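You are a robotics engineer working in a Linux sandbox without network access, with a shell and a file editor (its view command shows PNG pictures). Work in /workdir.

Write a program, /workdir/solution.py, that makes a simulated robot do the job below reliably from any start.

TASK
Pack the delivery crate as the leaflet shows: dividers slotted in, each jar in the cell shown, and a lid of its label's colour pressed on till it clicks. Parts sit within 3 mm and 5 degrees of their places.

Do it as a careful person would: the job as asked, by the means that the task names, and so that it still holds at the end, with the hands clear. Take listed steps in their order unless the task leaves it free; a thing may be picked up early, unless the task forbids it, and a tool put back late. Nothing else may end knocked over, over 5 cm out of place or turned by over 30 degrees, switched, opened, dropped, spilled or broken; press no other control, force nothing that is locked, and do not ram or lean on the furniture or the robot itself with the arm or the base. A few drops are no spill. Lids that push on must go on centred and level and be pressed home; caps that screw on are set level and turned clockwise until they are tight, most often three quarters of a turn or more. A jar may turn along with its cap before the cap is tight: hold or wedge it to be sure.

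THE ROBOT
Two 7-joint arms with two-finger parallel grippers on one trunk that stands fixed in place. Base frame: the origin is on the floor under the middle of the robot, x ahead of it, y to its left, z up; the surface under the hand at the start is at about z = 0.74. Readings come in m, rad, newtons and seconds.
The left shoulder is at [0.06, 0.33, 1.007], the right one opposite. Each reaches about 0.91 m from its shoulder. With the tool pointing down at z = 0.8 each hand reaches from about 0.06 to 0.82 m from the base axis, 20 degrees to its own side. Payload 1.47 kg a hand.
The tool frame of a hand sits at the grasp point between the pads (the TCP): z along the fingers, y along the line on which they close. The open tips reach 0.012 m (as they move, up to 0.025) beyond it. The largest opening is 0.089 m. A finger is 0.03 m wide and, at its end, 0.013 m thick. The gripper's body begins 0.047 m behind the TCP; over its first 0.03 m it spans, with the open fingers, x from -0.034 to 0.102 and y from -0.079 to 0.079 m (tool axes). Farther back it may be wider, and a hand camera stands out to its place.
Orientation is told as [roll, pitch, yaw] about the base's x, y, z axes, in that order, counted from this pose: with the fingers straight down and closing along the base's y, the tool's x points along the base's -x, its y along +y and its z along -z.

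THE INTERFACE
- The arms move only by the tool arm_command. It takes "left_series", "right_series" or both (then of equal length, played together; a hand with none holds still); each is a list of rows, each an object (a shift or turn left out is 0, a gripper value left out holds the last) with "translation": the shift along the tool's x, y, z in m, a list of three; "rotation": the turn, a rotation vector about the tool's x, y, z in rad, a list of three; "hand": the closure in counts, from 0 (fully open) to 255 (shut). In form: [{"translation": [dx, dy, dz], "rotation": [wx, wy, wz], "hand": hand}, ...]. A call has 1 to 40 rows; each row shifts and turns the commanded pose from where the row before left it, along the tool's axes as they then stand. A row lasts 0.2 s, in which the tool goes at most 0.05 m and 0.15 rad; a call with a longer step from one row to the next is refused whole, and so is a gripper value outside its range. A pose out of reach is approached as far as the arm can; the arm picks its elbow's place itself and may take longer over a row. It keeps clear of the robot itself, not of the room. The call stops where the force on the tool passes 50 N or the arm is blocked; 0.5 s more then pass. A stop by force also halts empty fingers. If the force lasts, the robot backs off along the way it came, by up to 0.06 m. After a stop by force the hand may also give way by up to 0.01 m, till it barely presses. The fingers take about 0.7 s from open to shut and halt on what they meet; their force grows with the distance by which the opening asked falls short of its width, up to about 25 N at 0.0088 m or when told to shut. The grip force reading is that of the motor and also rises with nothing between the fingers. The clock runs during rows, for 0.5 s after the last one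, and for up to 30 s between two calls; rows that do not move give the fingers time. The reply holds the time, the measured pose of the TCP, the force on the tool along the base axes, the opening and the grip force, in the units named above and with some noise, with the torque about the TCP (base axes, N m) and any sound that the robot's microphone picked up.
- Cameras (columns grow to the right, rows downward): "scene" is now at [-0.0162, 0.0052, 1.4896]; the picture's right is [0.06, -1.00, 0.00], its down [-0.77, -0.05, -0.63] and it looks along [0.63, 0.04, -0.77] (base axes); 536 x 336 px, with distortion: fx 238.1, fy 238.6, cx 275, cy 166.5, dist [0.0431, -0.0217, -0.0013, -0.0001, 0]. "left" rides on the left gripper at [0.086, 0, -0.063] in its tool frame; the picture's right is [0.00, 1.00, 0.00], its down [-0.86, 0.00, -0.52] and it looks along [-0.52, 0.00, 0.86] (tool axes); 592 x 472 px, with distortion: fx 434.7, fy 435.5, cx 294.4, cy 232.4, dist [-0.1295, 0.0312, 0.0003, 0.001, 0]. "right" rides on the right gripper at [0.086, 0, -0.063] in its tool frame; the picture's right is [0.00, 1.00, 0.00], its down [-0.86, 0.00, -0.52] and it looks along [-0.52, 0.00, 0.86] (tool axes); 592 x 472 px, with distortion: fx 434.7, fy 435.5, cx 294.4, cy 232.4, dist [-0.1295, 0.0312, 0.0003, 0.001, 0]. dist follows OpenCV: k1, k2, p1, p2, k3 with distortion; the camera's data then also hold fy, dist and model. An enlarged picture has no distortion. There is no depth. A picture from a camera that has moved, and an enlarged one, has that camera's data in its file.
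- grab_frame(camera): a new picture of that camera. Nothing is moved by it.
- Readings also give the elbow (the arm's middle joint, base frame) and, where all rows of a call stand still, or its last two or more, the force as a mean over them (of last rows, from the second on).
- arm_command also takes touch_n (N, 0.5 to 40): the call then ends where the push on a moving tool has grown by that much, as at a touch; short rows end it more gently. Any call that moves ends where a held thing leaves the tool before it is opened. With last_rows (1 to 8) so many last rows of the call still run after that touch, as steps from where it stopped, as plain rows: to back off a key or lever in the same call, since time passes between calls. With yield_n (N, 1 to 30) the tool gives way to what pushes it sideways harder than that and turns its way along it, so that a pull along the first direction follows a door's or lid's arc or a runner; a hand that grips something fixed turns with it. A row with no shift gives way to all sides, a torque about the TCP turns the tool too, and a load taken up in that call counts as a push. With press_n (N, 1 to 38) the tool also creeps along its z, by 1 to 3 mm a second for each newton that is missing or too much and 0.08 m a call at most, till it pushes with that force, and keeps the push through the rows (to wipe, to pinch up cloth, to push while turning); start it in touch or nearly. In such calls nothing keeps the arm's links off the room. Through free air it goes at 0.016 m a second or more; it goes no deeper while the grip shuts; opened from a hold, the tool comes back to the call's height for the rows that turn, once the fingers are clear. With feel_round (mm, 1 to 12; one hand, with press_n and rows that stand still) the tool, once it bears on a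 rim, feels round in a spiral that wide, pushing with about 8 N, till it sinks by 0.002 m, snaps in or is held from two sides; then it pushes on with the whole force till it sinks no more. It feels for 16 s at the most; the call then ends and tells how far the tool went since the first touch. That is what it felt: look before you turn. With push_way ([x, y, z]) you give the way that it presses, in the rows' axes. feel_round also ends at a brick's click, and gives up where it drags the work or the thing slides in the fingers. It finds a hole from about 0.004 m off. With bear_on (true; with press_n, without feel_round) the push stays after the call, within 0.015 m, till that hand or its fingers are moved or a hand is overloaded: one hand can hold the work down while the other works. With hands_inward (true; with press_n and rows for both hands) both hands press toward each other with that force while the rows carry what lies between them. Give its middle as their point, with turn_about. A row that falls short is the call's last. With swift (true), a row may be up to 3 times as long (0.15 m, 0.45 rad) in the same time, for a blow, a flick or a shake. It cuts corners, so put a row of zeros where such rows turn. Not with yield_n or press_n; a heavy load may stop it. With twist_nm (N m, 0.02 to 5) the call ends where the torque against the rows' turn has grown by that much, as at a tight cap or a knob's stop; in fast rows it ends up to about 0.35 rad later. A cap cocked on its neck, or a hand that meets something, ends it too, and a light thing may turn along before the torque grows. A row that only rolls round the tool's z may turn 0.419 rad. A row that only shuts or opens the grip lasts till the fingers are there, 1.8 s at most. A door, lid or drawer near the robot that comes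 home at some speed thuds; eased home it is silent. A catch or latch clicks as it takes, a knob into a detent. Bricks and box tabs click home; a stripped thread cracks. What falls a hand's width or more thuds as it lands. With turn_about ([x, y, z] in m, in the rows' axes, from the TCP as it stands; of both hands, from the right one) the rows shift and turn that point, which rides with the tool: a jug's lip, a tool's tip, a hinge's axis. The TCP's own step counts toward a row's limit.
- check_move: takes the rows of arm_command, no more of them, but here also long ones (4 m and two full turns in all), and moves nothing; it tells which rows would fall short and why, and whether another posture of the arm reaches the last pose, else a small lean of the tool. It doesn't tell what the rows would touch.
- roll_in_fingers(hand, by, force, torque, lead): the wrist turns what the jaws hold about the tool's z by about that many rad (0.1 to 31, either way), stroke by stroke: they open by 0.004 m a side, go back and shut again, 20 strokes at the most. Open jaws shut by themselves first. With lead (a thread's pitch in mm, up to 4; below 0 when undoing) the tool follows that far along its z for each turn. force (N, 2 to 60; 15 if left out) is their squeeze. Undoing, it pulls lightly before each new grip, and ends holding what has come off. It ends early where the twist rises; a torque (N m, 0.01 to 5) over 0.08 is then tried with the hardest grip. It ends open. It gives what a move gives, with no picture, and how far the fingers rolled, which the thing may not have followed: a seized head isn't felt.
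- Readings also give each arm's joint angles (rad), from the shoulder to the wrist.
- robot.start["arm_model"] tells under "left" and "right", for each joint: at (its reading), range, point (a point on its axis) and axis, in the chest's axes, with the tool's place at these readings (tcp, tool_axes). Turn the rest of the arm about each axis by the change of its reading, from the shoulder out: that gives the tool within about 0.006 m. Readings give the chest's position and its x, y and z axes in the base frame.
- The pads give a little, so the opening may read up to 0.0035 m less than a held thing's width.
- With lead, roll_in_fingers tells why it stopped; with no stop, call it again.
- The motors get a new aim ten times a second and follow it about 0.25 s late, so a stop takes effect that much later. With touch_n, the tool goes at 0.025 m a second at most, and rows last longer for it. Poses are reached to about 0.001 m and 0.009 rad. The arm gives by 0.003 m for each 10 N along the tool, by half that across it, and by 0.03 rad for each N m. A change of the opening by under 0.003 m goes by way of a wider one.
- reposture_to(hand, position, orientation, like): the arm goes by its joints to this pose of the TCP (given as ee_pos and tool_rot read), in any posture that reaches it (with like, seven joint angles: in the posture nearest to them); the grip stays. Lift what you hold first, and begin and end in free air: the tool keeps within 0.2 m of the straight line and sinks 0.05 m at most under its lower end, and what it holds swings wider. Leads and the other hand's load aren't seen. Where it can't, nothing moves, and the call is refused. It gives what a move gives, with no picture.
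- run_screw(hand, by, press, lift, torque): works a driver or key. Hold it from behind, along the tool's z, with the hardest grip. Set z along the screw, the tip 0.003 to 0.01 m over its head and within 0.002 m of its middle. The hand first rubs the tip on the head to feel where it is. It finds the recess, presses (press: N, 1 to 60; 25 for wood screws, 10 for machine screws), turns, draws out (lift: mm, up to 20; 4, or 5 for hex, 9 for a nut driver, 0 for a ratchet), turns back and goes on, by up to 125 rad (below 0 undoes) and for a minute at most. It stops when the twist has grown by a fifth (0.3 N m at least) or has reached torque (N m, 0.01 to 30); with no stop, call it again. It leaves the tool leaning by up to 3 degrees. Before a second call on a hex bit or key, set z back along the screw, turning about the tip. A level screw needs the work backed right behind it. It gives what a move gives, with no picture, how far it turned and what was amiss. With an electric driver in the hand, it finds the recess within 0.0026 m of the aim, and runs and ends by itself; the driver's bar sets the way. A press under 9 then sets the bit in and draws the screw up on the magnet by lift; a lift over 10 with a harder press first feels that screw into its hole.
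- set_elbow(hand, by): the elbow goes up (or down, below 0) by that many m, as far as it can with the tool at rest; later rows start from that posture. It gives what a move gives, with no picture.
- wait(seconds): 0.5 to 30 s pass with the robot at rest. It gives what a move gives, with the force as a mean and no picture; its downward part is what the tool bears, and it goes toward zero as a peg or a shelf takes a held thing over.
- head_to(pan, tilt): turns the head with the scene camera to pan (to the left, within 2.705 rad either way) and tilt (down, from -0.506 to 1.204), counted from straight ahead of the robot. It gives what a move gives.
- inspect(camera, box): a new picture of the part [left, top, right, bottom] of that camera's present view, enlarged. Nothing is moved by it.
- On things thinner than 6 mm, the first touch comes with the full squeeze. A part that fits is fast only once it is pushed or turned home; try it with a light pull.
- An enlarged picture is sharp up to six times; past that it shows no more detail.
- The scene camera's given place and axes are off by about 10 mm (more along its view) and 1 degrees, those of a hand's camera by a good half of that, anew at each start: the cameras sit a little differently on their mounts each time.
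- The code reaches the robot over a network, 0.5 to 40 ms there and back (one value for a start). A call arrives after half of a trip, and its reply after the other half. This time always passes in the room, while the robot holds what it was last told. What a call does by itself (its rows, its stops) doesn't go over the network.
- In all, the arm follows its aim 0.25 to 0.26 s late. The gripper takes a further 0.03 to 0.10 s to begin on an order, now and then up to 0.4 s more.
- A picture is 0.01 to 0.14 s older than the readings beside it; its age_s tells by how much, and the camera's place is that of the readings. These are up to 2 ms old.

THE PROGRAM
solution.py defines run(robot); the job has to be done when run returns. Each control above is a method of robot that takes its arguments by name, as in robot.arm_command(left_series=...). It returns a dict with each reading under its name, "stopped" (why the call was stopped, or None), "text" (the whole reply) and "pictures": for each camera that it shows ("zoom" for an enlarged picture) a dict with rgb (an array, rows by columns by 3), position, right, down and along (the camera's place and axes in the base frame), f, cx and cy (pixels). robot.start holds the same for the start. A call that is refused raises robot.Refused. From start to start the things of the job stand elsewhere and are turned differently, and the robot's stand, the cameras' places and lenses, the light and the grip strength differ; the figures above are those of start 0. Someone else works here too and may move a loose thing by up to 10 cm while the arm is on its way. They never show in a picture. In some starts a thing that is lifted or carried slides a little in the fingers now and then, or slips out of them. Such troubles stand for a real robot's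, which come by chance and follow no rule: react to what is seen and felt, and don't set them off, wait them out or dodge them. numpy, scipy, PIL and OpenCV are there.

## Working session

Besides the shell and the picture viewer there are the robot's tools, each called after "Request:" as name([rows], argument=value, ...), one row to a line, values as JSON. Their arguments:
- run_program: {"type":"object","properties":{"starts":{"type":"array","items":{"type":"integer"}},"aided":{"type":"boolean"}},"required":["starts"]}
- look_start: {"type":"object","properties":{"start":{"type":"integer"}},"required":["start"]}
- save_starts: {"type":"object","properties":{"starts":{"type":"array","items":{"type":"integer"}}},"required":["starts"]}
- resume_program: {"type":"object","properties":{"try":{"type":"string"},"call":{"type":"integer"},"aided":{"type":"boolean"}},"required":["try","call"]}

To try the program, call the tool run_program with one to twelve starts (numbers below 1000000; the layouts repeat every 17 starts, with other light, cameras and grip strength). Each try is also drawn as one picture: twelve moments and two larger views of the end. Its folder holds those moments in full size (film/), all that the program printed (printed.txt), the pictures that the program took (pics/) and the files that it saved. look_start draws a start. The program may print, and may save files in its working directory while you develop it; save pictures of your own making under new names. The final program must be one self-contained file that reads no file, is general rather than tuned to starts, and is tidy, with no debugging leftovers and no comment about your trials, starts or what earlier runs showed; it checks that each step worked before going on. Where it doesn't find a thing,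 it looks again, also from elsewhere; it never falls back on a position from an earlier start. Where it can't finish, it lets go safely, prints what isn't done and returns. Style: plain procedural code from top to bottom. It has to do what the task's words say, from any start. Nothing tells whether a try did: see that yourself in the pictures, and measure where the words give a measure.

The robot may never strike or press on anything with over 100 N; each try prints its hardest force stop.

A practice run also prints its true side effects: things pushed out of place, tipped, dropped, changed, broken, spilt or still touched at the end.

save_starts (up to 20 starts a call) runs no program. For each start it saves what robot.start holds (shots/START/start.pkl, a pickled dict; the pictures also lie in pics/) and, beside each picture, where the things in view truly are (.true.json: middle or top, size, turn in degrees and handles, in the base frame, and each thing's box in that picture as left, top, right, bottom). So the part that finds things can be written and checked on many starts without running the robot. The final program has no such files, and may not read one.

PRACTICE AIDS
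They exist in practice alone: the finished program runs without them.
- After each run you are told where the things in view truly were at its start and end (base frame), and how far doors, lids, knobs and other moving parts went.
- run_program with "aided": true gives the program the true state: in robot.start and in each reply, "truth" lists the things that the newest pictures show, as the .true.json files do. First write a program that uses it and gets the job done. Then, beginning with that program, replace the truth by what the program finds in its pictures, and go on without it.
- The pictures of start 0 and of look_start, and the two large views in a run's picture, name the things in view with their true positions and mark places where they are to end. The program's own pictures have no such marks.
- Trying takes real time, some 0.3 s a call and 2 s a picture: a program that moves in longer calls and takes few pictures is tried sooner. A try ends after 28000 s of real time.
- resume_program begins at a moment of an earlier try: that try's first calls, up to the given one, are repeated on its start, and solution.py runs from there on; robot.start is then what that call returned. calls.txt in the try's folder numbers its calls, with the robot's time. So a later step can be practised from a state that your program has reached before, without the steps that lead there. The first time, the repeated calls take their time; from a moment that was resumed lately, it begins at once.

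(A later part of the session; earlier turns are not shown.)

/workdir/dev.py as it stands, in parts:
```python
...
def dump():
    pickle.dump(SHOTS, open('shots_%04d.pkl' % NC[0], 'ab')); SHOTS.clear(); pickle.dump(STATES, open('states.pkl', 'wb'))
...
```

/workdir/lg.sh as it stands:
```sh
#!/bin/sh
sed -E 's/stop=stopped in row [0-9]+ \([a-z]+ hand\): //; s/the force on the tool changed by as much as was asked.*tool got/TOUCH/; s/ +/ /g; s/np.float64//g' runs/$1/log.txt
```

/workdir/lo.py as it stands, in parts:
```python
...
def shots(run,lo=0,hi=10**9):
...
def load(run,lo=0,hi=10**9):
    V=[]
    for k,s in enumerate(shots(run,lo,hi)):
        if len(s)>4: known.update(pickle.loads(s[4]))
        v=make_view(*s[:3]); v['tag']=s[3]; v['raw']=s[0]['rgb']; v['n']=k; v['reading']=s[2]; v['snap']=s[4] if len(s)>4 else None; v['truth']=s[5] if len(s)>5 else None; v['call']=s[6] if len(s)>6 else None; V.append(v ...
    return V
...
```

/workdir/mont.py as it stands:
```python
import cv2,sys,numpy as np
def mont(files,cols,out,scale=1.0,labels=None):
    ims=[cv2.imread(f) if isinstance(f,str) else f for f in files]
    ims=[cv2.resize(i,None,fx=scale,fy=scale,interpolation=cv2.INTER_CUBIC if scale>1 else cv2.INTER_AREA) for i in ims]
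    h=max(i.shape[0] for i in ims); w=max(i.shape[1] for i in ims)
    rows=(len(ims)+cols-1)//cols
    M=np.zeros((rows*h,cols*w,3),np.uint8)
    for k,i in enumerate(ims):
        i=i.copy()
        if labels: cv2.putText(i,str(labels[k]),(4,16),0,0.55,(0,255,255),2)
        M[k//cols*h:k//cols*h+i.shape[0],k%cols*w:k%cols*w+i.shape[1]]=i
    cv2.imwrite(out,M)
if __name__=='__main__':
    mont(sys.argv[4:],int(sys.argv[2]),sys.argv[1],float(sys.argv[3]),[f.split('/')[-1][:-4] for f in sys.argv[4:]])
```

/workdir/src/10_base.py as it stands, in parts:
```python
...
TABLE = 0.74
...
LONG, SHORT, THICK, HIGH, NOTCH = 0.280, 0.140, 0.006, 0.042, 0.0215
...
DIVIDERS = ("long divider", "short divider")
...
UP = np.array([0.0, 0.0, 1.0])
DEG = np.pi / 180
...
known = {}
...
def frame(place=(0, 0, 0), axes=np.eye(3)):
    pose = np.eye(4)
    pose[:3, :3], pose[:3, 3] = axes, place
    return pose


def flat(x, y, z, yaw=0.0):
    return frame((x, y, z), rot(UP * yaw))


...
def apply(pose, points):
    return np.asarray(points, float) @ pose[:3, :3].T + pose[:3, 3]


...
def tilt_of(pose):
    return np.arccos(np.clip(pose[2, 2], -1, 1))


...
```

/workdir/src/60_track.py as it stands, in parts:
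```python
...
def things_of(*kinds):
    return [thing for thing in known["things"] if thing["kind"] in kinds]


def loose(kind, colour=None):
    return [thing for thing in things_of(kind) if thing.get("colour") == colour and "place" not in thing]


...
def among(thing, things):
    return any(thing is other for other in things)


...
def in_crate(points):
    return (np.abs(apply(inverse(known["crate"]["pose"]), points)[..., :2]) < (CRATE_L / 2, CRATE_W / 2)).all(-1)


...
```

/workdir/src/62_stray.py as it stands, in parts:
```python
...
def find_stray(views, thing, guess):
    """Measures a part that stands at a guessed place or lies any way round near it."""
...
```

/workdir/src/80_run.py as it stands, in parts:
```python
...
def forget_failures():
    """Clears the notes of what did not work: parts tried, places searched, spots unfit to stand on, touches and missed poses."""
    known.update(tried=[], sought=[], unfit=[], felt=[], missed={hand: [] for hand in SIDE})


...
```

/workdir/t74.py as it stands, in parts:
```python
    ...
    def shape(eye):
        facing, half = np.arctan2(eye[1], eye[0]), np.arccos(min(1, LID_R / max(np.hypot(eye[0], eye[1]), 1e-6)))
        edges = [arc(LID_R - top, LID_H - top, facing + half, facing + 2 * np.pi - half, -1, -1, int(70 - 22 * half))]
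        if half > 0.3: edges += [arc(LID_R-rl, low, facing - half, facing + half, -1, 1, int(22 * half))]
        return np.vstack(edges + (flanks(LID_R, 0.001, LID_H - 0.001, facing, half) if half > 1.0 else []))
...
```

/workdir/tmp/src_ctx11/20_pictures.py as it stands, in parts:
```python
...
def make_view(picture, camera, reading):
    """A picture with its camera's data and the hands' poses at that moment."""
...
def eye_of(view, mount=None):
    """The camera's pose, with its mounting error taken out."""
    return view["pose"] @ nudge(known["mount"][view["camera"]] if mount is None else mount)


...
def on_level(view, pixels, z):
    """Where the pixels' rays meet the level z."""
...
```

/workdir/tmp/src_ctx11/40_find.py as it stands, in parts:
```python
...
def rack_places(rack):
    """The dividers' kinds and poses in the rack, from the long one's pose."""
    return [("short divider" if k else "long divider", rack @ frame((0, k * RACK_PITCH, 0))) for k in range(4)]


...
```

Request:
run_program(starts=[0,9,3,15,13,14,4,6,7,8], aided=true)

```text
start 0: the program ran to its end; ended at 879 s after 357 calls; force stops 0; side effects: none; picture: runs/024_start0/film.png
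truly, at the start (base frame, m): delivery crate middle [0.499, -0.06, 0.759], turned -90.0 degrees; long divider middle [0.646, -0.05, 0.767], turned -90.0 degrees; short divider middle [0.682, -0.05, 0.767], turned -90.0 degrees; short divider middle [0.718, -0.05, 0.767], turned -90.0 degrees; short divider middle [0.754, -0.05, 0.767], turned -90.0 degrees; yellow label jar middle [0.735, 0.366, 0.783], turned 79.0 degrees; red label jar middle [0.486, 0.28, 0.783], turned 96.0 degrees; green label jar middle [0.714, 0.077, 0.779], turned -83.0 degrees; blue label jar middle [0.674, 0.47, 0.779], turned -47.0 degrees; green label jar middle [0.61, 0.278, 0.783], turned 160.0 degrees; yellow label jar middle [0.7, 0.265, 0.783], turned -65.0 degrees; blue label jar middle [0.71, 0.186, 0.783], turned -95.0 degrees; red label jar middle [0.455, 0.449, 0.779], turned 95.0 degrees; yellow jar lid middle [0.471, -0.337, 0.751], turned -179.0 degrees; red jar lid middle [0.702, -0.188, 0.747], turned 75.0 degrees; green jar lid middle [0.626, -0.301, 0.751], turned -6.0 degrees
truly, at the end (base frame, m): delivery crate middle [0.499, -0.06, 0.759], turned -90.0 degrees; long divider middle [0.498, -0.059, 0.769], turned -90.0 degrees; short divider middle [0.498, 0.011, 0.769], turned 180.0 degrees; short divider middle [0.498, -0.06, 0.769], turned 180.0 degrees; short divider middle [0.497, -0.129, 0.769], turned 180.0 degrees; yellow label jar middle [0.735, 0.366, 0.783], turned 79.0 degrees; red label jar middle [0.486, 0.28, 0.783], turned 96.0 degrees; green label jar middle [0.714, 0.077, 0.779], turned -83.0 degrees; blue label jar middle [0.674, 0.47, 0.779], turned -47.0 degrees; green label jar middle [0.61, 0.278, 0.783], turned 160.0 degrees; yellow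 label jar middle [0.7, 0.265, 0.783], turned -65.0 degrees; blue label jar middle [0.71, 0.186, 0.783], turned -95.0 degrees; red label jar middle [0.455, 0.449, 0.779], turned 95.0 degrees; yellow jar lid middle [0.471, -0.337, 0.751], turned -179.0 degrees; red jar lid middle [0.702, -0.188, 0.747], turned 75.0 degrees; green jar lid middle [0.626, -0.301, 0.751], turned -6.0 degrees
done

start 9: the program ran to its end; ended at 2017 s after 638 calls; force stops 0; side effects: none; picture: runs/024_start9/film.png
truly, at the start (base frame, m): delivery crate middle [0.518, -0.059, 0.759], turned -90.0 degrees; long divider middle [0.646, -0.05, 0.767], turned -90.0 degrees; short divider middle [0.682, -0.05, 0.767], turned -90.0 degrees; short divider middle [0.718, -0.05, 0.767], turned -90.0 degrees; short divider middle [0.754, -0.05, 0.767], turned -90.0 degrees; yellow label jar middle [0.686, 0.365, 0.783], turned -139.0 degrees; red label jar middle [0.5, 0.349, 0.783], turned -90.0 degrees; green label jar middle [0.506, 0.445, 0.779], turned -161.0 degrees; blue label jar middle [0.656, 0.278, 0.783], turned 24.0 degrees; green label jar middle [0.81, 0.206, 0.779], turned -3.0 degrees; yellow label jar middle [0.737, 0.083, 0.779], turned 134.0 degrees; blue label jar middle [0.614, 0.159, 0.783], turned -143.0 degrees; red label jar middle [0.576, 0.336, 0.783], turned 174.0 degrees; yellow jar lid middle [0.584, -0.463, 0.751], turned -17.0 degrees; red jar lid middle [0.813, -0.273, 0.747], turned 176.0 degrees; green jar lid middle [0.729, -0.199, 0.747], turned 150.0 degrees
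truly, at the end (base frame, m): delivery crate middle [0.518, -0.059, 0.759], turned -90.0 degrees; long divider middle [0.518, -0.059, 0.769], turned -90.0 degrees; short divider middle [0.517, 0.012, 0.769], turned -180.0 degrees; short divider middle [0.518, -0.059, 0.769], turned -180.0 degrees; short divider middle [0.518, -0.129, 0.769], turned 0.0 degrees; yellow label jar middle [0.686, 0.365, 0.783], turned -139.0 degrees; red label jar middle [0.5, 0.349, 0.783], turned -90.0 degrees; green label jar middle [0.506, 0.445, 0.779], turned -161.0 degrees; blue label jar middle [0.656, 0.278, 0.783], turned 24.0 degrees; green label jar middle [0.81, 0.206, 0.779], turned -3.0 degrees; yellow label jar middle [0.737, 0.083, 0.779], turned 134.0 degrees; blue label jar middle [0.614, 0.159, 0.783], turned -143.0 degrees; red label jar middle [0.576, 0.336, 0.783], turned 174.0 degrees; yellow jar lid middle [0.581, -0.544, 0.751], turned -17.0 degrees; red jar lid middle [0.813, -0.273, 0.747], turned 176.0 degrees; green jar lid middle [0.729, -0.199, 0.747], turned 150.0 degrees
done

start 3: the program ran to its end; ended at 1065 s after 351 calls; force stops 0; side effects: none; picture: runs/024_start3/film.png
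truly, at the start (base frame, m): delivery crate middle [0.505, 0.039, 0.759], turned -88.0 degrees; long divider middle [0.646, 0.05, 0.767], turned -90.0 degrees; short divider middle [0.682, 0.05, 0.767], turned -90.0 degrees; short divider middle [0.718, 0.05, 0.767], turned -90.0 degrees; short divider middle [0.754, 0.05, 0.767], turned -90.0 degrees; yellow label jar middle [0.6, 0.365, 0.783], turned -115.0 degrees; red label jar middle [0.46, 0.562, 0.779], turned 63.0 degrees; green label jar middle [0.759, 0.197, 0.779], turned 177.0 degrees; blue label jar middle [0.505, 0.269, 0.783], turned 125.0 degrees; green label jar middle [0.644, 0.453, 0.783], turned 8.0 degrees; yellow label jar middle [0.722, 0.281, 0.783], turned 21.0 degrees; blue label jar middle [0.6, 0.281, 0.783], turned -115.0 degrees; red label jar middle [0.569, 0.465, 0.783], turned -173.0 degrees; yellow jar lid middle [0.627, -0.493, 0.747], turned 52.0 degrees; red jar lid middle [0.76, -0.08, 0.747], turned -81.0 degrees; green jar lid middle [0.689, -0.366, 0.751], turned 18.0 degrees
truly, at the end (base frame, m): delivery crate middle [0.505, 0.039, 0.759], turned -88.0 degrees; long divider middle [0.504, 0.038, 0.769], turned -88.0 degrees; short divider middle [0.677, 0.045, 0.763], turned -81.0 degrees; short divider middle [0.713, 0.051, 0.767], turned -85.0 degrees; short divider middle [0.749, 0.054, 0.767], turned -85.0 degrees; yellow label jar middle [0.6, 0.365, 0.783], turned -115.0 degrees; red label jar middle [0.46, 0.562, 0.779], turned 63.0 degrees; green label jar middle [0.759, 0.197, 0.779], turned 177.0 degrees; blue label jar middle [0.505, 0.269, 0.783], turned 125.0 degrees; green label jar middle [0.644, 0.453, 0.783], turned 8.0 degrees; yellow label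 jar middle [0.722, 0.281, 0.783], turned 21.0 degrees; blue label jar middle [0.6, 0.281, 0.783], turned -115.0 degrees; red label jar middle [0.569, 0.465, 0.783], turned -173.0 degrees; yellow jar lid middle [0.627, -0.493, 0.747], turned 52.0 degrees; red jar lid middle [0.76, -0.08, 0.747], turned -81.0 degrees; green jar lid middle [0.689, -0.366, 0.751], turned 18.0 degrees
Stopped because the fingers met something.

start 15: the program ran to its end; ended at 1883 s after 716 calls; force stops 0; side effects: none; picture: runs/024_start15/film.png
truly, at the start (base frame, m): delivery crate middle [0.494, -0.056, 0.759], turned -89.0 degrees; long divider middle [0.646, -0.05, 0.767], turned -90.0 degrees; short divider middle [0.682, -0.05, 0.767], turned -90.0 degrees; short divider middle [0.718, -0.05, 0.767], turned -90.0 degrees; short divider middle [0.754, -0.05, 0.767], turned -90.0 degrees; yellow label jar middle [0.6, 0.265, 0.783], turned -115.0 degrees; red label jar middle [0.479, 0.346, 0.783], turned 26.0 degrees; green label jar middle [0.67, 0.347, 0.783], turned 76.0 degrees; blue label jar middle [0.714, 0.083, 0.779], turned 140.0 degrees; green label jar middle [0.571, 0.362, 0.783], turned -178.0 degrees; yellow label jar middle [0.583, 0.485, 0.779], turned -76.0 degrees; blue label jar middle [0.6, 0.181, 0.783], turned -115.0 degrees; red label jar middle [0.505, 0.237, 0.783], turned 41.0 degrees; yellow jar lid middle [0.473, -0.437, 0.751], turned 8.0 degrees; red jar lid middle [0.769, -0.19, 0.747], turned 128.0 degrees; green jar lid middle [0.588, -0.295, 0.751], turned 40.0 degrees
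truly, at the end (base frame, m): delivery crate middle [0.494, -0.056, 0.759], turned -89.0 degrees; long divider middle [0.494, -0.056, 0.769], turned -89.0 degrees; short divider middle [0.493, 0.014, 0.769], turned -179.0 degrees; short divider middle [0.494, -0.056, 0.769], turned -179.0 degrees; short divider middle [0.815, 0.043, 0.743], turned -101.0 degrees; yellow label jar middle [0.6, 0.265, 0.783], turned -115.0 degrees; red label jar middle [0.479, 0.346, 0.783], turned 26.0 degrees; green label jar middle [0.67, 0.347, 0.783], turned 76.0 degrees; blue label jar middle [0.714, 0.083, 0.779], turned 140.0 degrees; green label jar middle [0.571, 0.362, 0.783], turned -178.0 degrees; yellow label jar middle [0.583, 0.485, 0.779], turned -76.0 degrees; blue label jar middle [0.6, 0.181, 0.783], turned -115.0 degrees; red label jar middle [0.505, 0.237, 0.783], turned 41.0 degrees; yellow jar lid middle [0.473, -0.437, 0.751], turned 8.0 degrees; red jar lid middle [0.769, -0.19, 0.747], turned 128.0 degrees; green jar lid middle [0.588, -0.295, 0.751], turned 40.0 degrees
Stopped because there is no way to grip the short divider.

start 13: the program ran to its end; ended at 962 s after 383 calls; force stops 0; side effects: none; picture: runs/024_start13/film.png
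truly, at the start (base frame, m): delivery crate middle [0.448, -0.062, 0.759], turned -88.0 degrees; long divider middle [0.6, -0.044, 0.767], turned -99.0 degrees; short divider middle [0.635, -0.05, 0.767], turned -99.0 degrees; short divider middle [0.671, -0.056, 0.767], turned -99.0 degrees; short divider middle [0.706, -0.062, 0.767], turned -99.0 degrees; yellow label jar middle [0.672, 0.356, 0.783], turned -130.0 degrees; red label jar middle [0.449, 0.348, 0.783], turned -38.0 degrees; green label jar middle [0.632, 0.157, 0.783], turned 178.0 degrees; blue label jar middle [0.488, 0.183, 0.783], turned 141.0 degrees; green label jar middle [0.564, 0.29, 0.783], turned 137.0 degrees; yellow label jar middle [0.676, 0.252, 0.783], turned -67.0 degrees; blue label jar middle [0.627, 0.473, 0.779], turned -16.0 degrees; red label jar middle [0.477, 0.259, 0.783], turned -92.0 degrees; yellow jar lid middle [0.536, -0.374, 0.751], turned 9.0 degrees; red jar lid middle [0.77, -0.198, 0.747], turned -91.0 degrees; green jar lid middle [0.635, -0.261, 0.751], turned 82.0 degrees
truly, at the end (base frame, m): delivery crate middle [0.448, -0.062, 0.759], turned -88.0 degrees; long divider middle [0.448, -0.062, 0.769], turned -88.0 degrees; short divider middle [0.445, 0.008, 0.769], turned -178.0 degrees; short divider middle [0.448, -0.062, 0.769], turned -178.0 degrees; short divider middle [0.451, -0.132, 0.769], turned -178.0 degrees; yellow label jar middle [0.672, 0.356, 0.783], turned -130.0 degrees; red label jar middle [0.449, 0.348, 0.783], turned -38.0 degrees; green label jar middle [0.632, 0.157, 0.783], turned 178.0 degrees; blue label jar middle [0.488, 0.183, 0.783], turned 141.0 degrees; green label jar middle [0.564, 0.29, 0.783], turned 137.0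 degrees; yellow label jar middle [0.676, 0.252, 0.783], turned -67.0 degrees; blue label jar middle [0.627, 0.473, 0.779], turned -16.0 degrees; red label jar middle [0.477, 0.259, 0.783], turned -92.0 degrees; yellow jar lid middle [0.536, -0.374, 0.751], turned 9.0 degrees; red jar lid middle [0.77, -0.198, 0.747], turned -91.0 degrees; green jar lid middle [0.635, -0.261, 0.751], turned 82.0 degrees
done

start 14: the program ran to its end; ended at 1791 s after 602 calls; force stops 0; side effects: none; picture: runs/024_start14/film.png
truly, at the start (base frame, m): delivery crate middle [0.499, 0.017, 0.759], turned 89.0 degrees; long divider middle [0.638, 0.007, 0.767], turned -85.0 degrees; short divider middle [0.673, 0.01, 0.767], turned -85.0 degrees; short divider middle [0.709, 0.013, 0.767], turned -85.0 degrees; short divider middle [0.745, 0.016, 0.767], turned -85.0 degrees; yellow label jar middle [0.593, 0.347, 0.783], turned -163.0 degrees; red label jar middle [0.5, 0.399, 0.783], turned -90.0 degrees; green label jar middle [0.681, 0.209, 0.783], turned 163.0 degrees; blue label jar middle [0.737, 0.327, 0.783], turned 128.0 degrees; green label jar middle [0.596, 0.482, 0.779], turned 152.0 degrees; yellow label jar middle [0.76, 0.138, 0.779], turned -78.0 degrees; blue label jar middle [0.591, 0.218, 0.783], turned -64.0 degrees; red label jar middle [0.479, 0.28, 0.783], turned 66.0 degrees; yellow jar lid middle [0.5, -0.315, 0.751], turned -90.0 degrees; red jar lid middle [0.7, -0.231, 0.751], turned -90.0 degrees; green jar lid middle [0.646, -0.449, 0.752], turned 0.0 degrees
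truly, at the end (base frame, m): delivery crate middle [0.495, 0.016, 0.759], turned 91.0 degrees; long divider middle [0.495, 0.016, 0.769], turned -89.0 degrees; short divider middle [0.631, -0.005, 0.763], turned -84.0 degrees; short divider middle [0.665, 0.011, 0.767], turned -84.0 degrees; short divider middle [0.496, -0.054, 0.769], turned 1.0 degrees; yellow label jar middle [0.593, 0.347, 0.783], turned -163.0 degrees; red label jar middle [0.5, 0.399, 0.783], turned -90.0 degrees; green label jar middle [0.681, 0.209, 0.783], turned 163.0 degrees; blue label jar middle [0.737, 0.327, 0.783], turned 128.0 degrees; green label jar middle [0.596, 0.482, 0.779], turned 152.0 degrees; yellow label jar middle [0.76, 0.138, 0.779], turned -78.0 degrees; blue label jar middle [0.591, 0.218, 0.783], turned -64.0 degrees; red label jar middle [0.479, 0.28, 0.783], turned 66.0 degrees; yellow jar lid middle [0.5, -0.315, 0.751], turned -90.0 degrees; red jar lid middle [0.7, -0.231, 0.751], turned -90.0 degrees; green jar lid middle [0.646, -0.449, 0.752], turned 0.0 degrees
Stopped because there is no way to grip the short divider.

start 4: the program ran to its end; ended at 1255 s after 488 calls; force stops 0; side effects: none; picture: runs/024_start4/film.png
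truly, at the start (base frame, m): delivery crate middle [0.52, -0.05, 0.759], turned -90.0 degrees; long divider middle [0.637, -0.04, 0.767], turned -89.0 degrees; short divider middle [0.673, -0.039, 0.767], turned -89.0 degrees; short divider middle [0.709, -0.038, 0.767], turned -89.0 degrees; short divider middle [0.745, -0.038, 0.767], turned -89.0 degrees; yellow label jar middle [0.715, 0.476, 0.779], turned 48.0 degrees; red label jar middle [0.493, 0.366, 0.783], turned 89.0 degrees; green label jar middle [0.716, 0.261, 0.783], turned -93.0 degrees; blue label jar middle [0.526, 0.16, 0.783], turned 148.0 degrees; green label jar middle [0.587, 0.31, 0.783], turned -162.0 degrees; yellow label jar middle [0.814, 0.094, 0.779], turned 74.0 degrees; blue label jar middle [0.611, 0.159, 0.783], turned -56.0 degrees; red label jar middle [0.5, 0.265, 0.783], turned -90.0 degrees; yellow jar lid middle [0.504, -0.352, 0.751], turned 143.0 degrees; red jar lid middle [0.761, -0.183, 0.747], turned 109.0 degrees; green jar lid middle [0.665, -0.274, 0.751], turned 40.0 degrees
truly, at the end (base frame, m): delivery crate middle [0.52, -0.05, 0.759], turned -90.0 degrees; long divider middle [0.52, -0.05, 0.769], turned -90.0 degrees; short divider middle [0.52, 0.021, 0.769], turned 180.0 degrees; short divider middle [0.52, -0.05, 0.769], turned 0.0 degrees; short divider middle [0.519, -0.12, 0.769], turned 0.0 degrees; yellow label jar middle [0.715, 0.476, 0.779], turned 48.0 degrees; red label jar middle [0.493, 0.366, 0.783], turned 89.0 degrees; green label jar middle [0.716, 0.261, 0.783], turned -93.0 degrees; blue label jar middle [0.526, 0.16, 0.783], turned 148.0 degrees; green label jar middle [0.587, 0.31, 0.783], turned -162.0 degrees; yellow label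 jar middle [0.814, 0.094, 0.779], turned 74.0 degrees; blue label jar middle [0.611, 0.159, 0.783], turned -56.0 degrees; red label jar middle [0.5, 0.265, 0.783], turned -90.0 degrees; yellow jar lid middle [0.504, -0.352, 0.751], turned 143.0 degrees; red jar lid middle [0.761, -0.185, 0.747], turned 112.0 degrees; green jar lid middle [0.665, -0.274, 0.751], turned 40.0 degrees
done

start 6: the program ran to its end; ended at 1374 s after 516 calls; force stops 0; side effects: none; picture: runs/024_start6/film.png
truly, at the start (base frame, m): delivery crate middle [0.52, 0.05, 0.759], turned -90.0 degrees; long divider middle [0.643, 0.057, 0.767], turned -84.0 degrees; short divider middle [0.678, 0.061, 0.767], turned -84.0 degrees; short divider middle [0.714, 0.065, 0.767], turned -84.0 degrees; short divider middle [0.75, 0.07, 0.767], turned -84.0 degrees; yellow label jar middle [0.619, 0.61, 0.779], turned 1.0 degrees; red label jar middle [0.645, 0.285, 0.783], turned 178.0 degrees; green label jar middle [0.738, 0.318, 0.783], turned -34.0 degrees; blue label jar middle [0.738, 0.45, 0.783], turned 122.0 degrees; green label jar middle [0.61, 0.541, 0.779], turned -90.0 degrees; yellow label jar middle [0.505, 0.343, 0.783], turned -151.0 degrees; blue label jar middle [0.587, 0.442, 0.783], turned 92.0 degrees; red label jar middle [0.789, 0.191, 0.779], turned -87.0 degrees; yellow jar lid middle [0.62, -0.263, 0.751], turned 160.0 degrees; red jar lid middle [0.633, -0.157, 0.751], turned 111.0 degrees; green jar lid middle [0.5, -0.239, 0.751], turned 50.0 degrees
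truly, at the end (base frame, m): delivery crate middle [0.52, 0.05, 0.759], turned -90.0 degrees; long divider middle [0.521, 0.05, 0.769], turned -90.0 degrees; short divider middle [0.521, 0.12, 0.769], turned 0.0 degrees; short divider middle [0.52, 0.049, 0.769], turned 0.0 degrees; short divider middle [0.521, -0.02, 0.769], turned 180.0 degrees; yellow label jar middle [0.619, 0.61, 0.779], turned 1.0 degrees; red label jar middle [0.645, 0.285, 0.783], turned 178.0 degrees; green label jar middle [0.738, 0.318, 0.783], turned -34.0 degrees; blue label jar middle [0.738, 0.45, 0.783], turned 122.0 degrees; green label jar middle [0.61, 0.541, 0.779], turned -90.0 degrees; yellow label jar middle [0.505, 0.343, 0.783], turned -151.0 degrees; blue label jar middle [0.587, 0.442, 0.783], turned 92.0 degrees; red label jar middle [0.789, 0.191, 0.779], turned -87.0 degrees; yellow jar lid middle [0.62, -0.263, 0.751], turned 160.0 degrees; red jar lid middle [0.633, -0.157, 0.751], turned 111.0 degrees; green jar lid middle [0.5, -0.239, 0.751], turned 50.0 degrees
done

start 7: the program ran to its end; ended at 1155 s after 435 calls; force stops 0; side effects: none; picture: runs/024_start7/film.png
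truly, at the start (base frame, m): delivery crate middle [0.525, 0.043, 0.759], turned -96.0 degrees; long divider middle [0.646, 0.05, 0.767], turned -90.0 degrees; short divider middle [0.682, 0.05, 0.767], turned -90.0 degrees; short divider middle [0.718, 0.05, 0.767], turned -90.0 degrees; short divider middle [0.754, 0.05, 0.767], turned -90.0 degrees; yellow label jar middle [0.819, 0.318, 0.779], turned -162.0 degrees; red label jar middle [0.461, 0.461, 0.783], turned -42.0 degrees; green label jar middle [0.73, 0.183, 0.779], turned 95.0 degrees; blue label jar middle [0.699, 0.474, 0.783], turned -140.0 degrees; green label jar middle [0.555, 0.488, 0.783], turned 109.0 degrees; yellow label jar middle [0.609, 0.393, 0.783], turned 38.0 degrees; blue label jar middle [0.463, 0.296, 0.783], turned -47.0 degrees; red label jar middle [0.484, 0.383, 0.783], turned -89.0 degrees; yellow jar lid middle [0.521, -0.259, 0.751], turned -64.0 degrees; red jar lid middle [0.666, -0.161, 0.751], turned 71.0 degrees; green jar lid middle [0.757, -0.102, 0.747], turned 36.0 degrees
truly, at the end (base frame, m): delivery crate middle [0.521, 0.043, 0.759], turned -95.0 degrees; long divider middle [0.522, 0.044, 0.769], turned -95.0 degrees; short divider middle [0.522, 0.043, 0.769], turned -5.0 degrees; short divider middle [0.685, 0.021, 0.763], turned -70.0 degrees; short divider middle [0.527, 0.113, 0.769], turned -5.0 degrees; yellow label jar middle [0.819, 0.318, 0.779], turned -162.0 degrees; red label jar middle [0.461, 0.461, 0.783], turned -42.0 degrees; green label jar middle [0.73, 0.183, 0.779], turned 95.0 degrees; blue label jar middle [0.699, 0.474, 0.783], turned -140.0 degrees; green label jar middle [0.555, 0.488, 0.783], turned 109.0 degrees; yellow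 label jar middle [0.609, 0.393, 0.783], turned 38.0 degrees; blue label jar middle [0.463, 0.295, 0.783], turned -49.0 degrees; red label jar middle [0.484, 0.383, 0.783], turned -89.0 degrees; yellow jar lid middle [0.521, -0.259, 0.751], turned -64.0 degrees; red jar lid middle [0.666, -0.161, 0.751], turned 71.0 degrees; green jar lid middle [0.757, -0.102, 0.747], turned 36.0 degrees
Stopped because the short divider cannot be passed to the other hand.

start 8: the program ran to its end; ended at 1776 s after 640 calls; force stops 0; side effects: none; picture: runs/024_start8/film.png
truly, at the start (base frame, m): delivery crate middle [0.47, 0.0, 0.759], turned -90.0 degrees; long divider middle [0.593, 0.008, 0.767], turned -87.0 degrees; short divider middle [0.629, 0.01, 0.767], turned -87.0 degrees; short divider middle [0.665, 0.012, 0.767], turned -87.0 degrees; short divider middle [0.701, 0.014, 0.767], turned -87.0 degrees; yellow label jar middle [0.756, 0.161, 0.779], turned 174.0 degrees; red label jar middle [0.598, 0.541, 0.779], turned 146.0 degrees; green label jar middle [0.528, 0.31, 0.783], turned -77.0 degrees; blue label jar middle [0.66, 0.147, 0.779], turned -84.0 degrees; green label jar middle [0.452, 0.227, 0.783], turned -24.0 degrees; yellow label jar middle [0.682, 0.309, 0.783], turned 39.0 degrees; blue label jar middle [0.55, 0.231, 0.783], turned -115.0 degrees; red label jar middle [0.423, 0.343, 0.783], turned 72.0 degrees; yellow jar lid middle [0.606, -0.512, 0.747], turned -161.0 degrees; red jar lid middle [0.626, -0.222, 0.751], turned -10.0 degrees; green jar lid middle [0.555, -0.222, 0.751], turned -93.0 degrees
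truly, at the end (base frame, m): delivery crate middle [0.441, -0.001, 0.759], turned -90.0 degrees; long divider middle [0.441, 0.0, 0.769], turned -90.0 degrees; short divider middle [0.632, 0.002, 0.761], turned -84.0 degrees; short divider middle [0.66, 0.032, 0.767], turned -88.0 degrees; short divider middle [0.696, 0.033, 0.767], turned -88.0 degrees; yellow label jar middle [0.756, 0.161, 0.779], turned 174.0 degrees; red label jar middle [0.598, 0.541, 0.779], turned 146.0 degrees; green label jar middle [0.528, 0.31, 0.783], turned -77.0 degrees; blue label jar middle [0.66, 0.147, 0.779], turned -84.0 degrees; green label jar middle [0.452, 0.227, 0.783], turned -24.0 degrees; yellow label jar middle [0.682, 0.309, 0.783], turned 39.0 degrees; blue label jar middle [0.55, 0.231, 0.783], turned -115.0 degrees; red label jar middle [0.423, 0.343, 0.783], turned 72.0 degrees; yellow jar lid middle [0.606, -0.512, 0.747], turned -161.0 degrees; red jar lid middle [0.626, -0.222, 0.751], turned -10.0 degrees; green jar lid middle [0.555, -0.222, 0.751], turned -93.0 degrees
Stopped because the fingers did not close on the short divider.
```

```bash
cd /workdir; for r in 3 8; do echo == $r; ./lg.sh 024_start$r | grep -vE "found (lid|jar)|tray |  crate|short \[| at 0|floor|stray places" | tac | sed '/JOB/q' | tac | cut -c1-150; done
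```

```text
== 3
 361.5 #130 JOB 1s
 387.0 #144 grasp short divider None left [682.14 82.48 789.1 ] lean 0 yaw 90 room 6.2
 413.1 #151 shut [0.56 0.07 0.47] stop=None F=[0.03, 0.08, -0.16] T=[-0.02, 0.03, -0.03] w=6.0 g=27 
 416.9 #154 DROP at top [ 0.01 -0. -0.01]
 420.4 #155 SLIP short divider [690.69 48.38 843.6 -0.18 0.18 -90.06] stop=None F=[0.1, -0.25, 0.04] T=[-0.01, -0.01, -0.02] w=0.2 g=20 
 420.4 #155 TROUBLE it slipped out of the fingers None 
 426.0 #158 crate [0.21 0.23 0.07] [0.99]
 426.0 #158 thing short divider [ 0.13 -0.14 0. -0. -0.01 0. ] [0.68] z 745.9
 426.0 #158 thing short divider [ 0.01 -0.02 -0. -0. -0. 0. ] [1.] z 746.0
 426.0 #158 rack moved? [ 0. 0. -0. 0. 0. 0.] 0.7757377256673639
 426.0 #158 thing short divider [ 0.13 -0.14 0. -0. -0.01 0. ] [0.68] z 745.9
 505.7 #182 grasp short divider None right [691.67 -14.54 797.65] lean 56 yaw -77 room 1.1
 537.0 #191 shut [ 1.53 -0.33 1.05] stop=None F=[-0.04, 0.09, 1.89] T=[0.05, -0.04, 0.01] w=6.2 g=27 
 537.0 #191 TROUBLE the fingers did not close on the short divider None 
 545.1 #195 crate [-0.02 0.03 -0. ] [0.99]
 545.1 #195 moved [ 2.33 0.12 0.04 -0.01 0.02 1.15] [0.69] [0.55] 0.00
 545.1 #195 thing short divider [ 4.87 1.74 0.07 -0.01 0.03 0.75] [0.69] z 746.0
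 606.6 #215 TROUBLE there is no way to grip the short divider None 
 627.1 #218 crate [-0.05 -0.04 0. ] [0.98]
 697.3 #235 TROUBLE there is no way to grip the short divider None 
 720.2 #239 crate [ 0.11 0.03 -0.01] [0.98]
 788.4 #264 shove short divider [731.09 52.86 768.73 -86.56 -88.9 56.53] [-1. -0.03 0. ] 0.023 left [753.36 53.48 772.91] 14.32394487827058
 839.7 #279 grasp short divider None right [710.86 -5.33 787.52] lean 28 yaw -83 room 1.5
 872.6 #288 shut [ 1.9 -0.54 0.96] stop=None F=[-0.14, -0.74, 2.84] T=[-0.04, 0.04, 0.0] w=6.0 g=28 
 872.6 #288 TROUBLE the fingers did not close on the short divider None 
 884.2 #294 crate [-0.03 -0.01 -0. ] [0.98]
 941.5 #312 grasp short divider None left [668.45 90.36 785.59] lean 0 yaw 99 room 3.9
 958.4 #317 TROUBLE the fingers met something stopped in row 8 (left hand): TOUCH 
 964.8 #320 crate [-0.05 -0.01 -0. ] [0.99]
1036.9 #341 grasp short divider None left [664.51 115.89 790.24] lean 25 yaw 99 room 1.1
1056.0 #347 TROUBLE the fingers met something stopped in row 3 (left hand): TOUCH 
== 8
 399.0 #154 JOB 1s
 425.3 #168 grasp short divider None left [632.66 43.41 788.63] lean 9 yaw 93 room 2.5
 451.1 #175 shut [-0.57 -0.01 -0.56] stop=None F=[0.05, -0.15, 0.08] T=[0.0, -0.04, -0.01] w=6.0 g=28 
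 455.0 #178 DROP at top [ 0.01 -0. -0. ]
 458.4 #179 SLIP short divider [637.42 6.48 845.74 7.2 7.54 93.05] stop=None F=[0.0, -0.03, 0.17] T=[-0.02, 0.0, 0.01] w=0.0 g=22 
 458.4 #179 TROUBLE it slipped out of the fingers None 
 467.0 #184 crate [-0.17 0.32 0.04] [0.99]
 467.0 #184 thing short divider [ 3.05 0.19 0.04 -0. 0.02 0.06] [0.67] z 745.9
 467.0 #184 thing short divider [-0.52 0.09 -0. -0. -0.01 0.07] [1.] z 745.9
 467.0 #184 rack moved? [-2. 0. 0. -0. -0. 0.] 0.6872320640377882
 467.0 #184 thing short divider [-0.42 -0.03 -0. -0. -0.01 0.05] [0.69] z 745.9
 563.4 #220 shove short divider [624.49 10.52 759.44 -51.37 48.48 -76.5 ] [ 0.06 -1. 0. ] 0.023 right [638.76 102.52 763.39] 14.32394487827058
 606.4 #230 from [-0.07 0.34 -0.89]
 609.1 #231 shoved [ 0.93 -29.26 0.11] None
 635.9 #245 grasp short divider None left [640.36 -84.29 790.99] lean 26 yaw 276 room 5.0
 674.4 #257 shut [-0.04 -1.23 -0.28] stop=None F=[-0.22, 0.07, 0.17] T=[0.05, 0.03, 0.01] w=0.0 g=23 
 674.4 #257 TROUBLE the fingers did not close on the short divider None 
 684.6 #261 crate [-0.03 -0. -0. ] [0.98]
 684.6 #261 thing short divider [ 0.03 0. 0. 0. -0.02 0.08] [0.76] z 745.9
 753.9 #287 shove short divider [625.69 -14.94 760.44 -54.24 51.73 -74.23] [-1. -0.07 0. ] 0.023 right [686.82 -10.9 784.05] 28.64788975654116
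 809.3 #305 shove short divider [625.55 -14.96 760.6 -54.27 51.73 -74.2 ] [-1. -0.07 0. ] 0.023 left [686.68 -10.88 784.19] 28.64788975654116
 848.8 #312 from [ 0. -1.69 -0.89]
 850.7 #313 shoved [-10.4 -1.69 -1.19] stopped in row 7 (left hand): TOUCH
 872.7 #324 shove crate [469.45 0.56 739.92 0. -0. -90.02] [-1. 0. 0.] 0.028 left [566.45 0.52 761.92] 0.0
 911.7 #333 from [-0.73 -0.51 0.31]
 914.8 #334 shoved [-34.33 0.09 -0.49] None
 921.7 #337 crate [-1.34 -0.5 0.06] [0.99]
 939.6 #348 grasp short divider None right [625.43 -60.39 788.66] lean 39 yaw -269 room 3.9
 962.5 #355 shut [1.59 0.11 5.65] stop=None F=[0.37, -1.04, 5.67] T=[0.12, -0.15, -0.03] w=6.2 g=27 
 962.5 #355 TROUBLE the fingers did not close on the short divider None 
 979.3 #363 crate [-0.02 0.02 -0.01] [0.98]
 979.3 #363 thing short divider [-1.09 -0.03 -0. -0. -0. -0.14] [0.58] z 745.9
1059.2 #387 shove short divider [652.82 -17.94 761.53 65.15 -68.2 -56.38] [ 0.13 -0.99 0. ] 0.023 left [619.23 68.87 774.83] 0.0
1087.9 #392 from [ 0.43 -0.13 0.55]
1090.6 #393 shoved [ 4.03 -28.93 1.45] None
1115.0 #406 grasp short divider None right [641.51 -90.17 801.58] lean 25 yaw -82 room 1.1
1139.8 #413 shut [ 0.54 0.14 -0.77] stop=None F=[0.17, 0.07, 0.14] T=[0.0, 0.0, 0.05] w=0.0 g=19 
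1139.8 #413 TROUBLE the fingers did not close on the short divider None 
1152.2 #420 crate [ 0.01 -0.01 0. ] [0.98]
1232.8 #453 shove short divider [653.07 -16.78 761.41 -72.66 -69.64 82.85] [0.99 0.14 0. ] 0.023 left [590.61 -25.4 778.68] 14.32394487827058
1267.8 #461 from [ 0.1 -0.21 -0.95]
1270.5 #462 shoved [28.3 5.29 -0.85] None
1295.3 #475 shove short divider [653.04 -16.81 761.59 65.69 -68.41 -55.78] [ 0.14 -0.99 0. ] 0.023 left [619.01 69.76 774.6 ] 0.0
1336.7 #485 from [-0.65 0.16 -0.04]
1339.4 #486 shoved [ 4.95 -29.04 0.06] None
1366.7 #501 shove short divider [653.01 -16.8 761.41 -73.04 -69.92 82.72] [0.99 0.14 0. ] 0.023 left [590.57 -25.42 778.52] 14.323944878270632
1401.6 #508 from [-0.06 1.1 -0.69]
1404.4 #509 shoved [29.34 4.6 -0.49] None
1434.9 #526 shove short divider [653.13 -16.71 761.93 -73.63 -70.88 82.29] [ 0.14 -0.99 0. ] 0.023 left [619.05 69.81 774.8 ] 1.4787793323740617e-06
1470.7 #534 from [0.11 0.2 0.05]
1473.5 #535 shoved [ 3.81 -29.2 -0.65] None
1476.2 #536 TROUBLE there is no way to grip the short divider None 
1484.5 #541 crate [ 0.01 -0. 0.01] [0.99]
1547.5 #567 shove short divider [653.1 -16.63 761.35 65.22 -68.08 -56.09] [-0.14 0.99 0. ] 0.023 left [ 644.02 -109.16 778.48] 14.323944878270606
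1589.2 #576 from [ 0.08 0.11 -0.02]
1591.9 #577 shoved [-4.22 28.11 -0.82] None
1616.0 #589 grasp short divider None right [636.9 -44.09 794.31] lean 1 yaw -83 room 1.4
1648.1 #598 TROUBLE the fingers met something stopped in row 9 (right hand): TOUCH 
1654.8 #601 crate [-0. 0.01 -0.01] [0.98]
1741.8 #630 grasp short divider None right [639.23 -66.43 801. ] lean 20 yaw -83 room 1.2
1768.5 #637 shut [0.5 0.25 1.62] stop=None F=[-0.03, 0.17, 0.04] T=[-0.05, 0.01, -0.01] w=0.0 g=21 
1768.5 #637 TROUBLE the fingers did not close on the short divider None 
```

```bash
cd /workdir && cat > t77.py <<'EOF'
# collects every scrutinise of a divider in the aided runs
exec(open("lo.py").read())
out=[]
for run in sorted(glob.glob('runs/02[24]_*')):
    run=run[5:]; S=[s for s in shots(run) if s[3]=='stray']; groups=[]
    for s in S:
        if s[1]=='scene': groups.append([])
        groups[-1].append(s)
    for g in groups:
        for s in g: s[0]['rgb']=cv2.imencode('.png',s[0]['rgb'])[1].tobytes()
        pickle.dump(g,open('tmp/stray/%s_%04d.pkl'%(run,g[0][6]),'wb'))
    print(run,len(groups),flush=True)
print(groups[0][0][5] if not isinstance(groups[0][0][5],dict) else groups[0][0][5]['things'][:4])
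EOF
mkdir -p tmp/stray; python3 t77.py | cut -c1-1500; du -sh tmp/stray
```

```text
022_start0 6
022_start1 7
022_start10 4
022_start11 8
022_start13 8
022_start14 0
022_start15 4
022_start16 11
022_start2 7
022_start3 6
022_start5 6
022_start9 5
024_start0 4
024_start13 5
024_start14 15
024_start15 17
024_start3 9
024_start4 9
024_start6 10
024_start7 8
024_start8 18
024_start9 16
[{'name': 'delivery crate', 'centre': [0.518, -0.059, 0.759], 'size': [0.292, 0.152, 0.038], 'yaw': -90.0, 'tilt': 0, 'foot_top_z': [0.74, 0.778]}, {'name': 'long divider', 'centre': [0.617, -0.053, 0.753], 'size': [0.28, 0.006, 0.042], 'yaw': -90.0, 'tilt': 124, 'foot_top_z': [0.739, 0.767]}, {'name': 'short divider', 'centre': [0.682, -0.05, 0.767], 'size': [0.14, 0.006, 0.042], 'yaw': -90.0, 'tilt': 0, 'foot_top_z': [0.746, 0.788]}, {'name': 'short divider', 'centre': [0.718, -0.05, 0.767], 'size': [0.14, 0.006, 0.042], 'yaw': -90.0, 'tilt': 0, 'foot_top_z': [0.746, 0.788]}, {'name': 'short divider', 'centre': [0.754, -0.05, 0.767], 'size': [0.14, 0.006, 0.042], 'yaw': -90.0, 'tilt': 0, 'foot_top_z': [0.746, 0.788]}, {'name': 'yellow label jar', 'centre': [0.686, 0.365, 0.783], 'size': [0.052, 0.052, 0.078], 'yaw': -139.0, 'tilt': 0, 'foot_top_z': [0.744, 0.822]}, {'name': 'red label jar', 'centre': [0.5, 0.349, 0.783], 'size': [0.052, 0.052, 0.078], 'yaw': -90.0, 'tilt': 0, 'foot_top_z': [0.744, 0.822]}, {'name': 'green label jar', 'centre': [0.506, 0.445, 0.779], 'size': [0.052, 0.052, 0.078], 'yaw': -161.0, 'tilt': 0, 'foot_top_z': [0.74, 0.818]}, {'name': 'blue label jar', 'centre': [0.656, 0.278, 0.783], 'size': [0.052, 0.052, 0.078], 'yaw': 24.0, 'tilt': 0, 'foot_top_z': [0.744, 0.822]}, {'name': 'green label jar', 'centre': [0.81, 0.206, 0.779], 'size': [0.052, 0.052, 0.078], 'yaw':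 -3.0, 'tilt': 0, 'foot_top_z': [0.74, 0.818]}, {'name': 'yellow label jar', 'centre'
281M	tmp/stray
```

```bash
cd /workdir && cat > t78.py <<'EOF'
exec(open("lo.py").read())
verbose=len(sys.argv)>3
if not verbose: log=lambda *a:None
def case(f):
    g=pickle.load(open(f,'rb'))
    for s in g: s[0]['rgb']=cv2.imdecode(np.frombuffer(s[0]['rgb'],np.uint8),1)
    known.update(pickle.loads(g[-1][4])); known['reading']=g[-1][2]; forget_failures()
    V=[make_view(*s[:3]) for s in g]
    for v,s in zip(V,g): v['raw']=s[0]['rgb']
    T=g[0][5]; 
    A=[t for t in things_of(*DIVIDERS) if t.get('astray')]
    if not A: return None
    kind=A[0]['kind']; T=[t for t in T if t['name']==kind]
    mid=lambda t:apply(t['pose'],UP*HIGH/2)
    rack=rack_places(things_of('rack')[0]['pose'])
    left=[t for t in T if not in_crate(np.array(t['centre']))]
    L=loose(kind); 
    # the ones that stand in their slots are known
    standing=[t for t in left if t['tilt']<3 and abs(t['centre'][2]-.767)<.0015]
    odd=[t for t in left if not among(t,standing)]
    if len(odd)!=1 or len(L)!=len(left): return None
    for th,t in zip(L[1:],standing): th.update(pose=flat(*t['centre'][:2],.746,t['yaw']*DEG),astray=False)
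    th=L[0]; th['astray']=True
    eye=eye_of(V[0]); guess=frame(on_level(V[0],[np.array(V[0]['rgb'].shape[1::-1])/2],TABLE+.06)[0])
    if np.linalg.norm(guess[:2,3]-odd[0]['centre'][:2])>0.06: return None
    return V,th,odd[0],guess
if __name__=='__main__' and sys.argv[1]!='x':
  seen=set()
  for f in sorted(glob.glob('tmp/stray/*.pkl'))[int(sys.argv[1])::int(sys.argv[2])]:
    c=case(f)
    if c is None: continue
    V,th,t,guess=c; t0=time.time()
    try: find_stray(V,th,guess); p=th['pose']; e=(apply(p,UP*HIGH/2)-t['centre'])*1e3; msg='%s tilt %.0f'%(e.round(1),tilt_of(p)/DEG); bad=np.linalg.norm(e)>3 or abs(tilt_of(p)/DEG-t['tilt'])>8
    except Trouble as x: msg=str(x); bad=True
    print('BAD' if bad else 'ok ',f[10:-4],th['kind'][:5],t['centre'],t['tilt'],t['yaw'],len(V),msg,'%.0fs'%(time.time()-t0),flush=True)
EOF
export OMP_NUM_THREADS=1 OPENBLAS_NUM_THREADS=1; (timeout 560 python3 t78.py 0 2 > tmp/o0.txt 2>&1 &) ; timeout 560 python3 t78.py 1 2 > tmp/o1.txt 2>&1; sleep 10; cat tmp/o0.txt tmp/o1.txt | sort -k2 | grep -v "^ok"; cat tmp/o0.txt tmp/o1.txt | cut -c1-3 | sort | uniq -c
```

```text
BAD 022_start1_0335 short [0.761, -0.047, 0.76] 152 -93.0 3 [-10.9  12.8  21.9] tilt 153 4s
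BAD 022_start1_0359 short [0.761, -0.047, 0.76] 152 -93.0 3 the short divider is not to be found 4s
BAD 022_start1_0383 short [0.761, -0.047, 0.76] 152 -93.0 3 the short divider is not to be found 4s
BAD 022_start2_0355 short [0.781, 0.034, 0.754] 124 -84.0 3 [-3.2 -0.2 -1.3] tilt 116 4s
BAD 022_start2_0375 short [0.781, 0.034, 0.754] 124 -84.0 3 [-3.1 -0.4 -1.3] tilt 116 4s
BAD 022_start2_0399 short [0.781, 0.034, 0.754] 124 -84.0 3 [-3.1 -0.2 -1.4] tilt 116 5s
BAD 024_start9_0075 long  [0.617, -0.053, 0.753] 124 -90.0 5 [-2.2  0.5  2. ] tilt 116 10s
BAD 024_start9_0110 long  [0.613, -0.106, 0.753] 121 -90.0 5 [ 1.2  0.6 -0.9] tilt 112 12s
      8 BAD
    121 ok 
```

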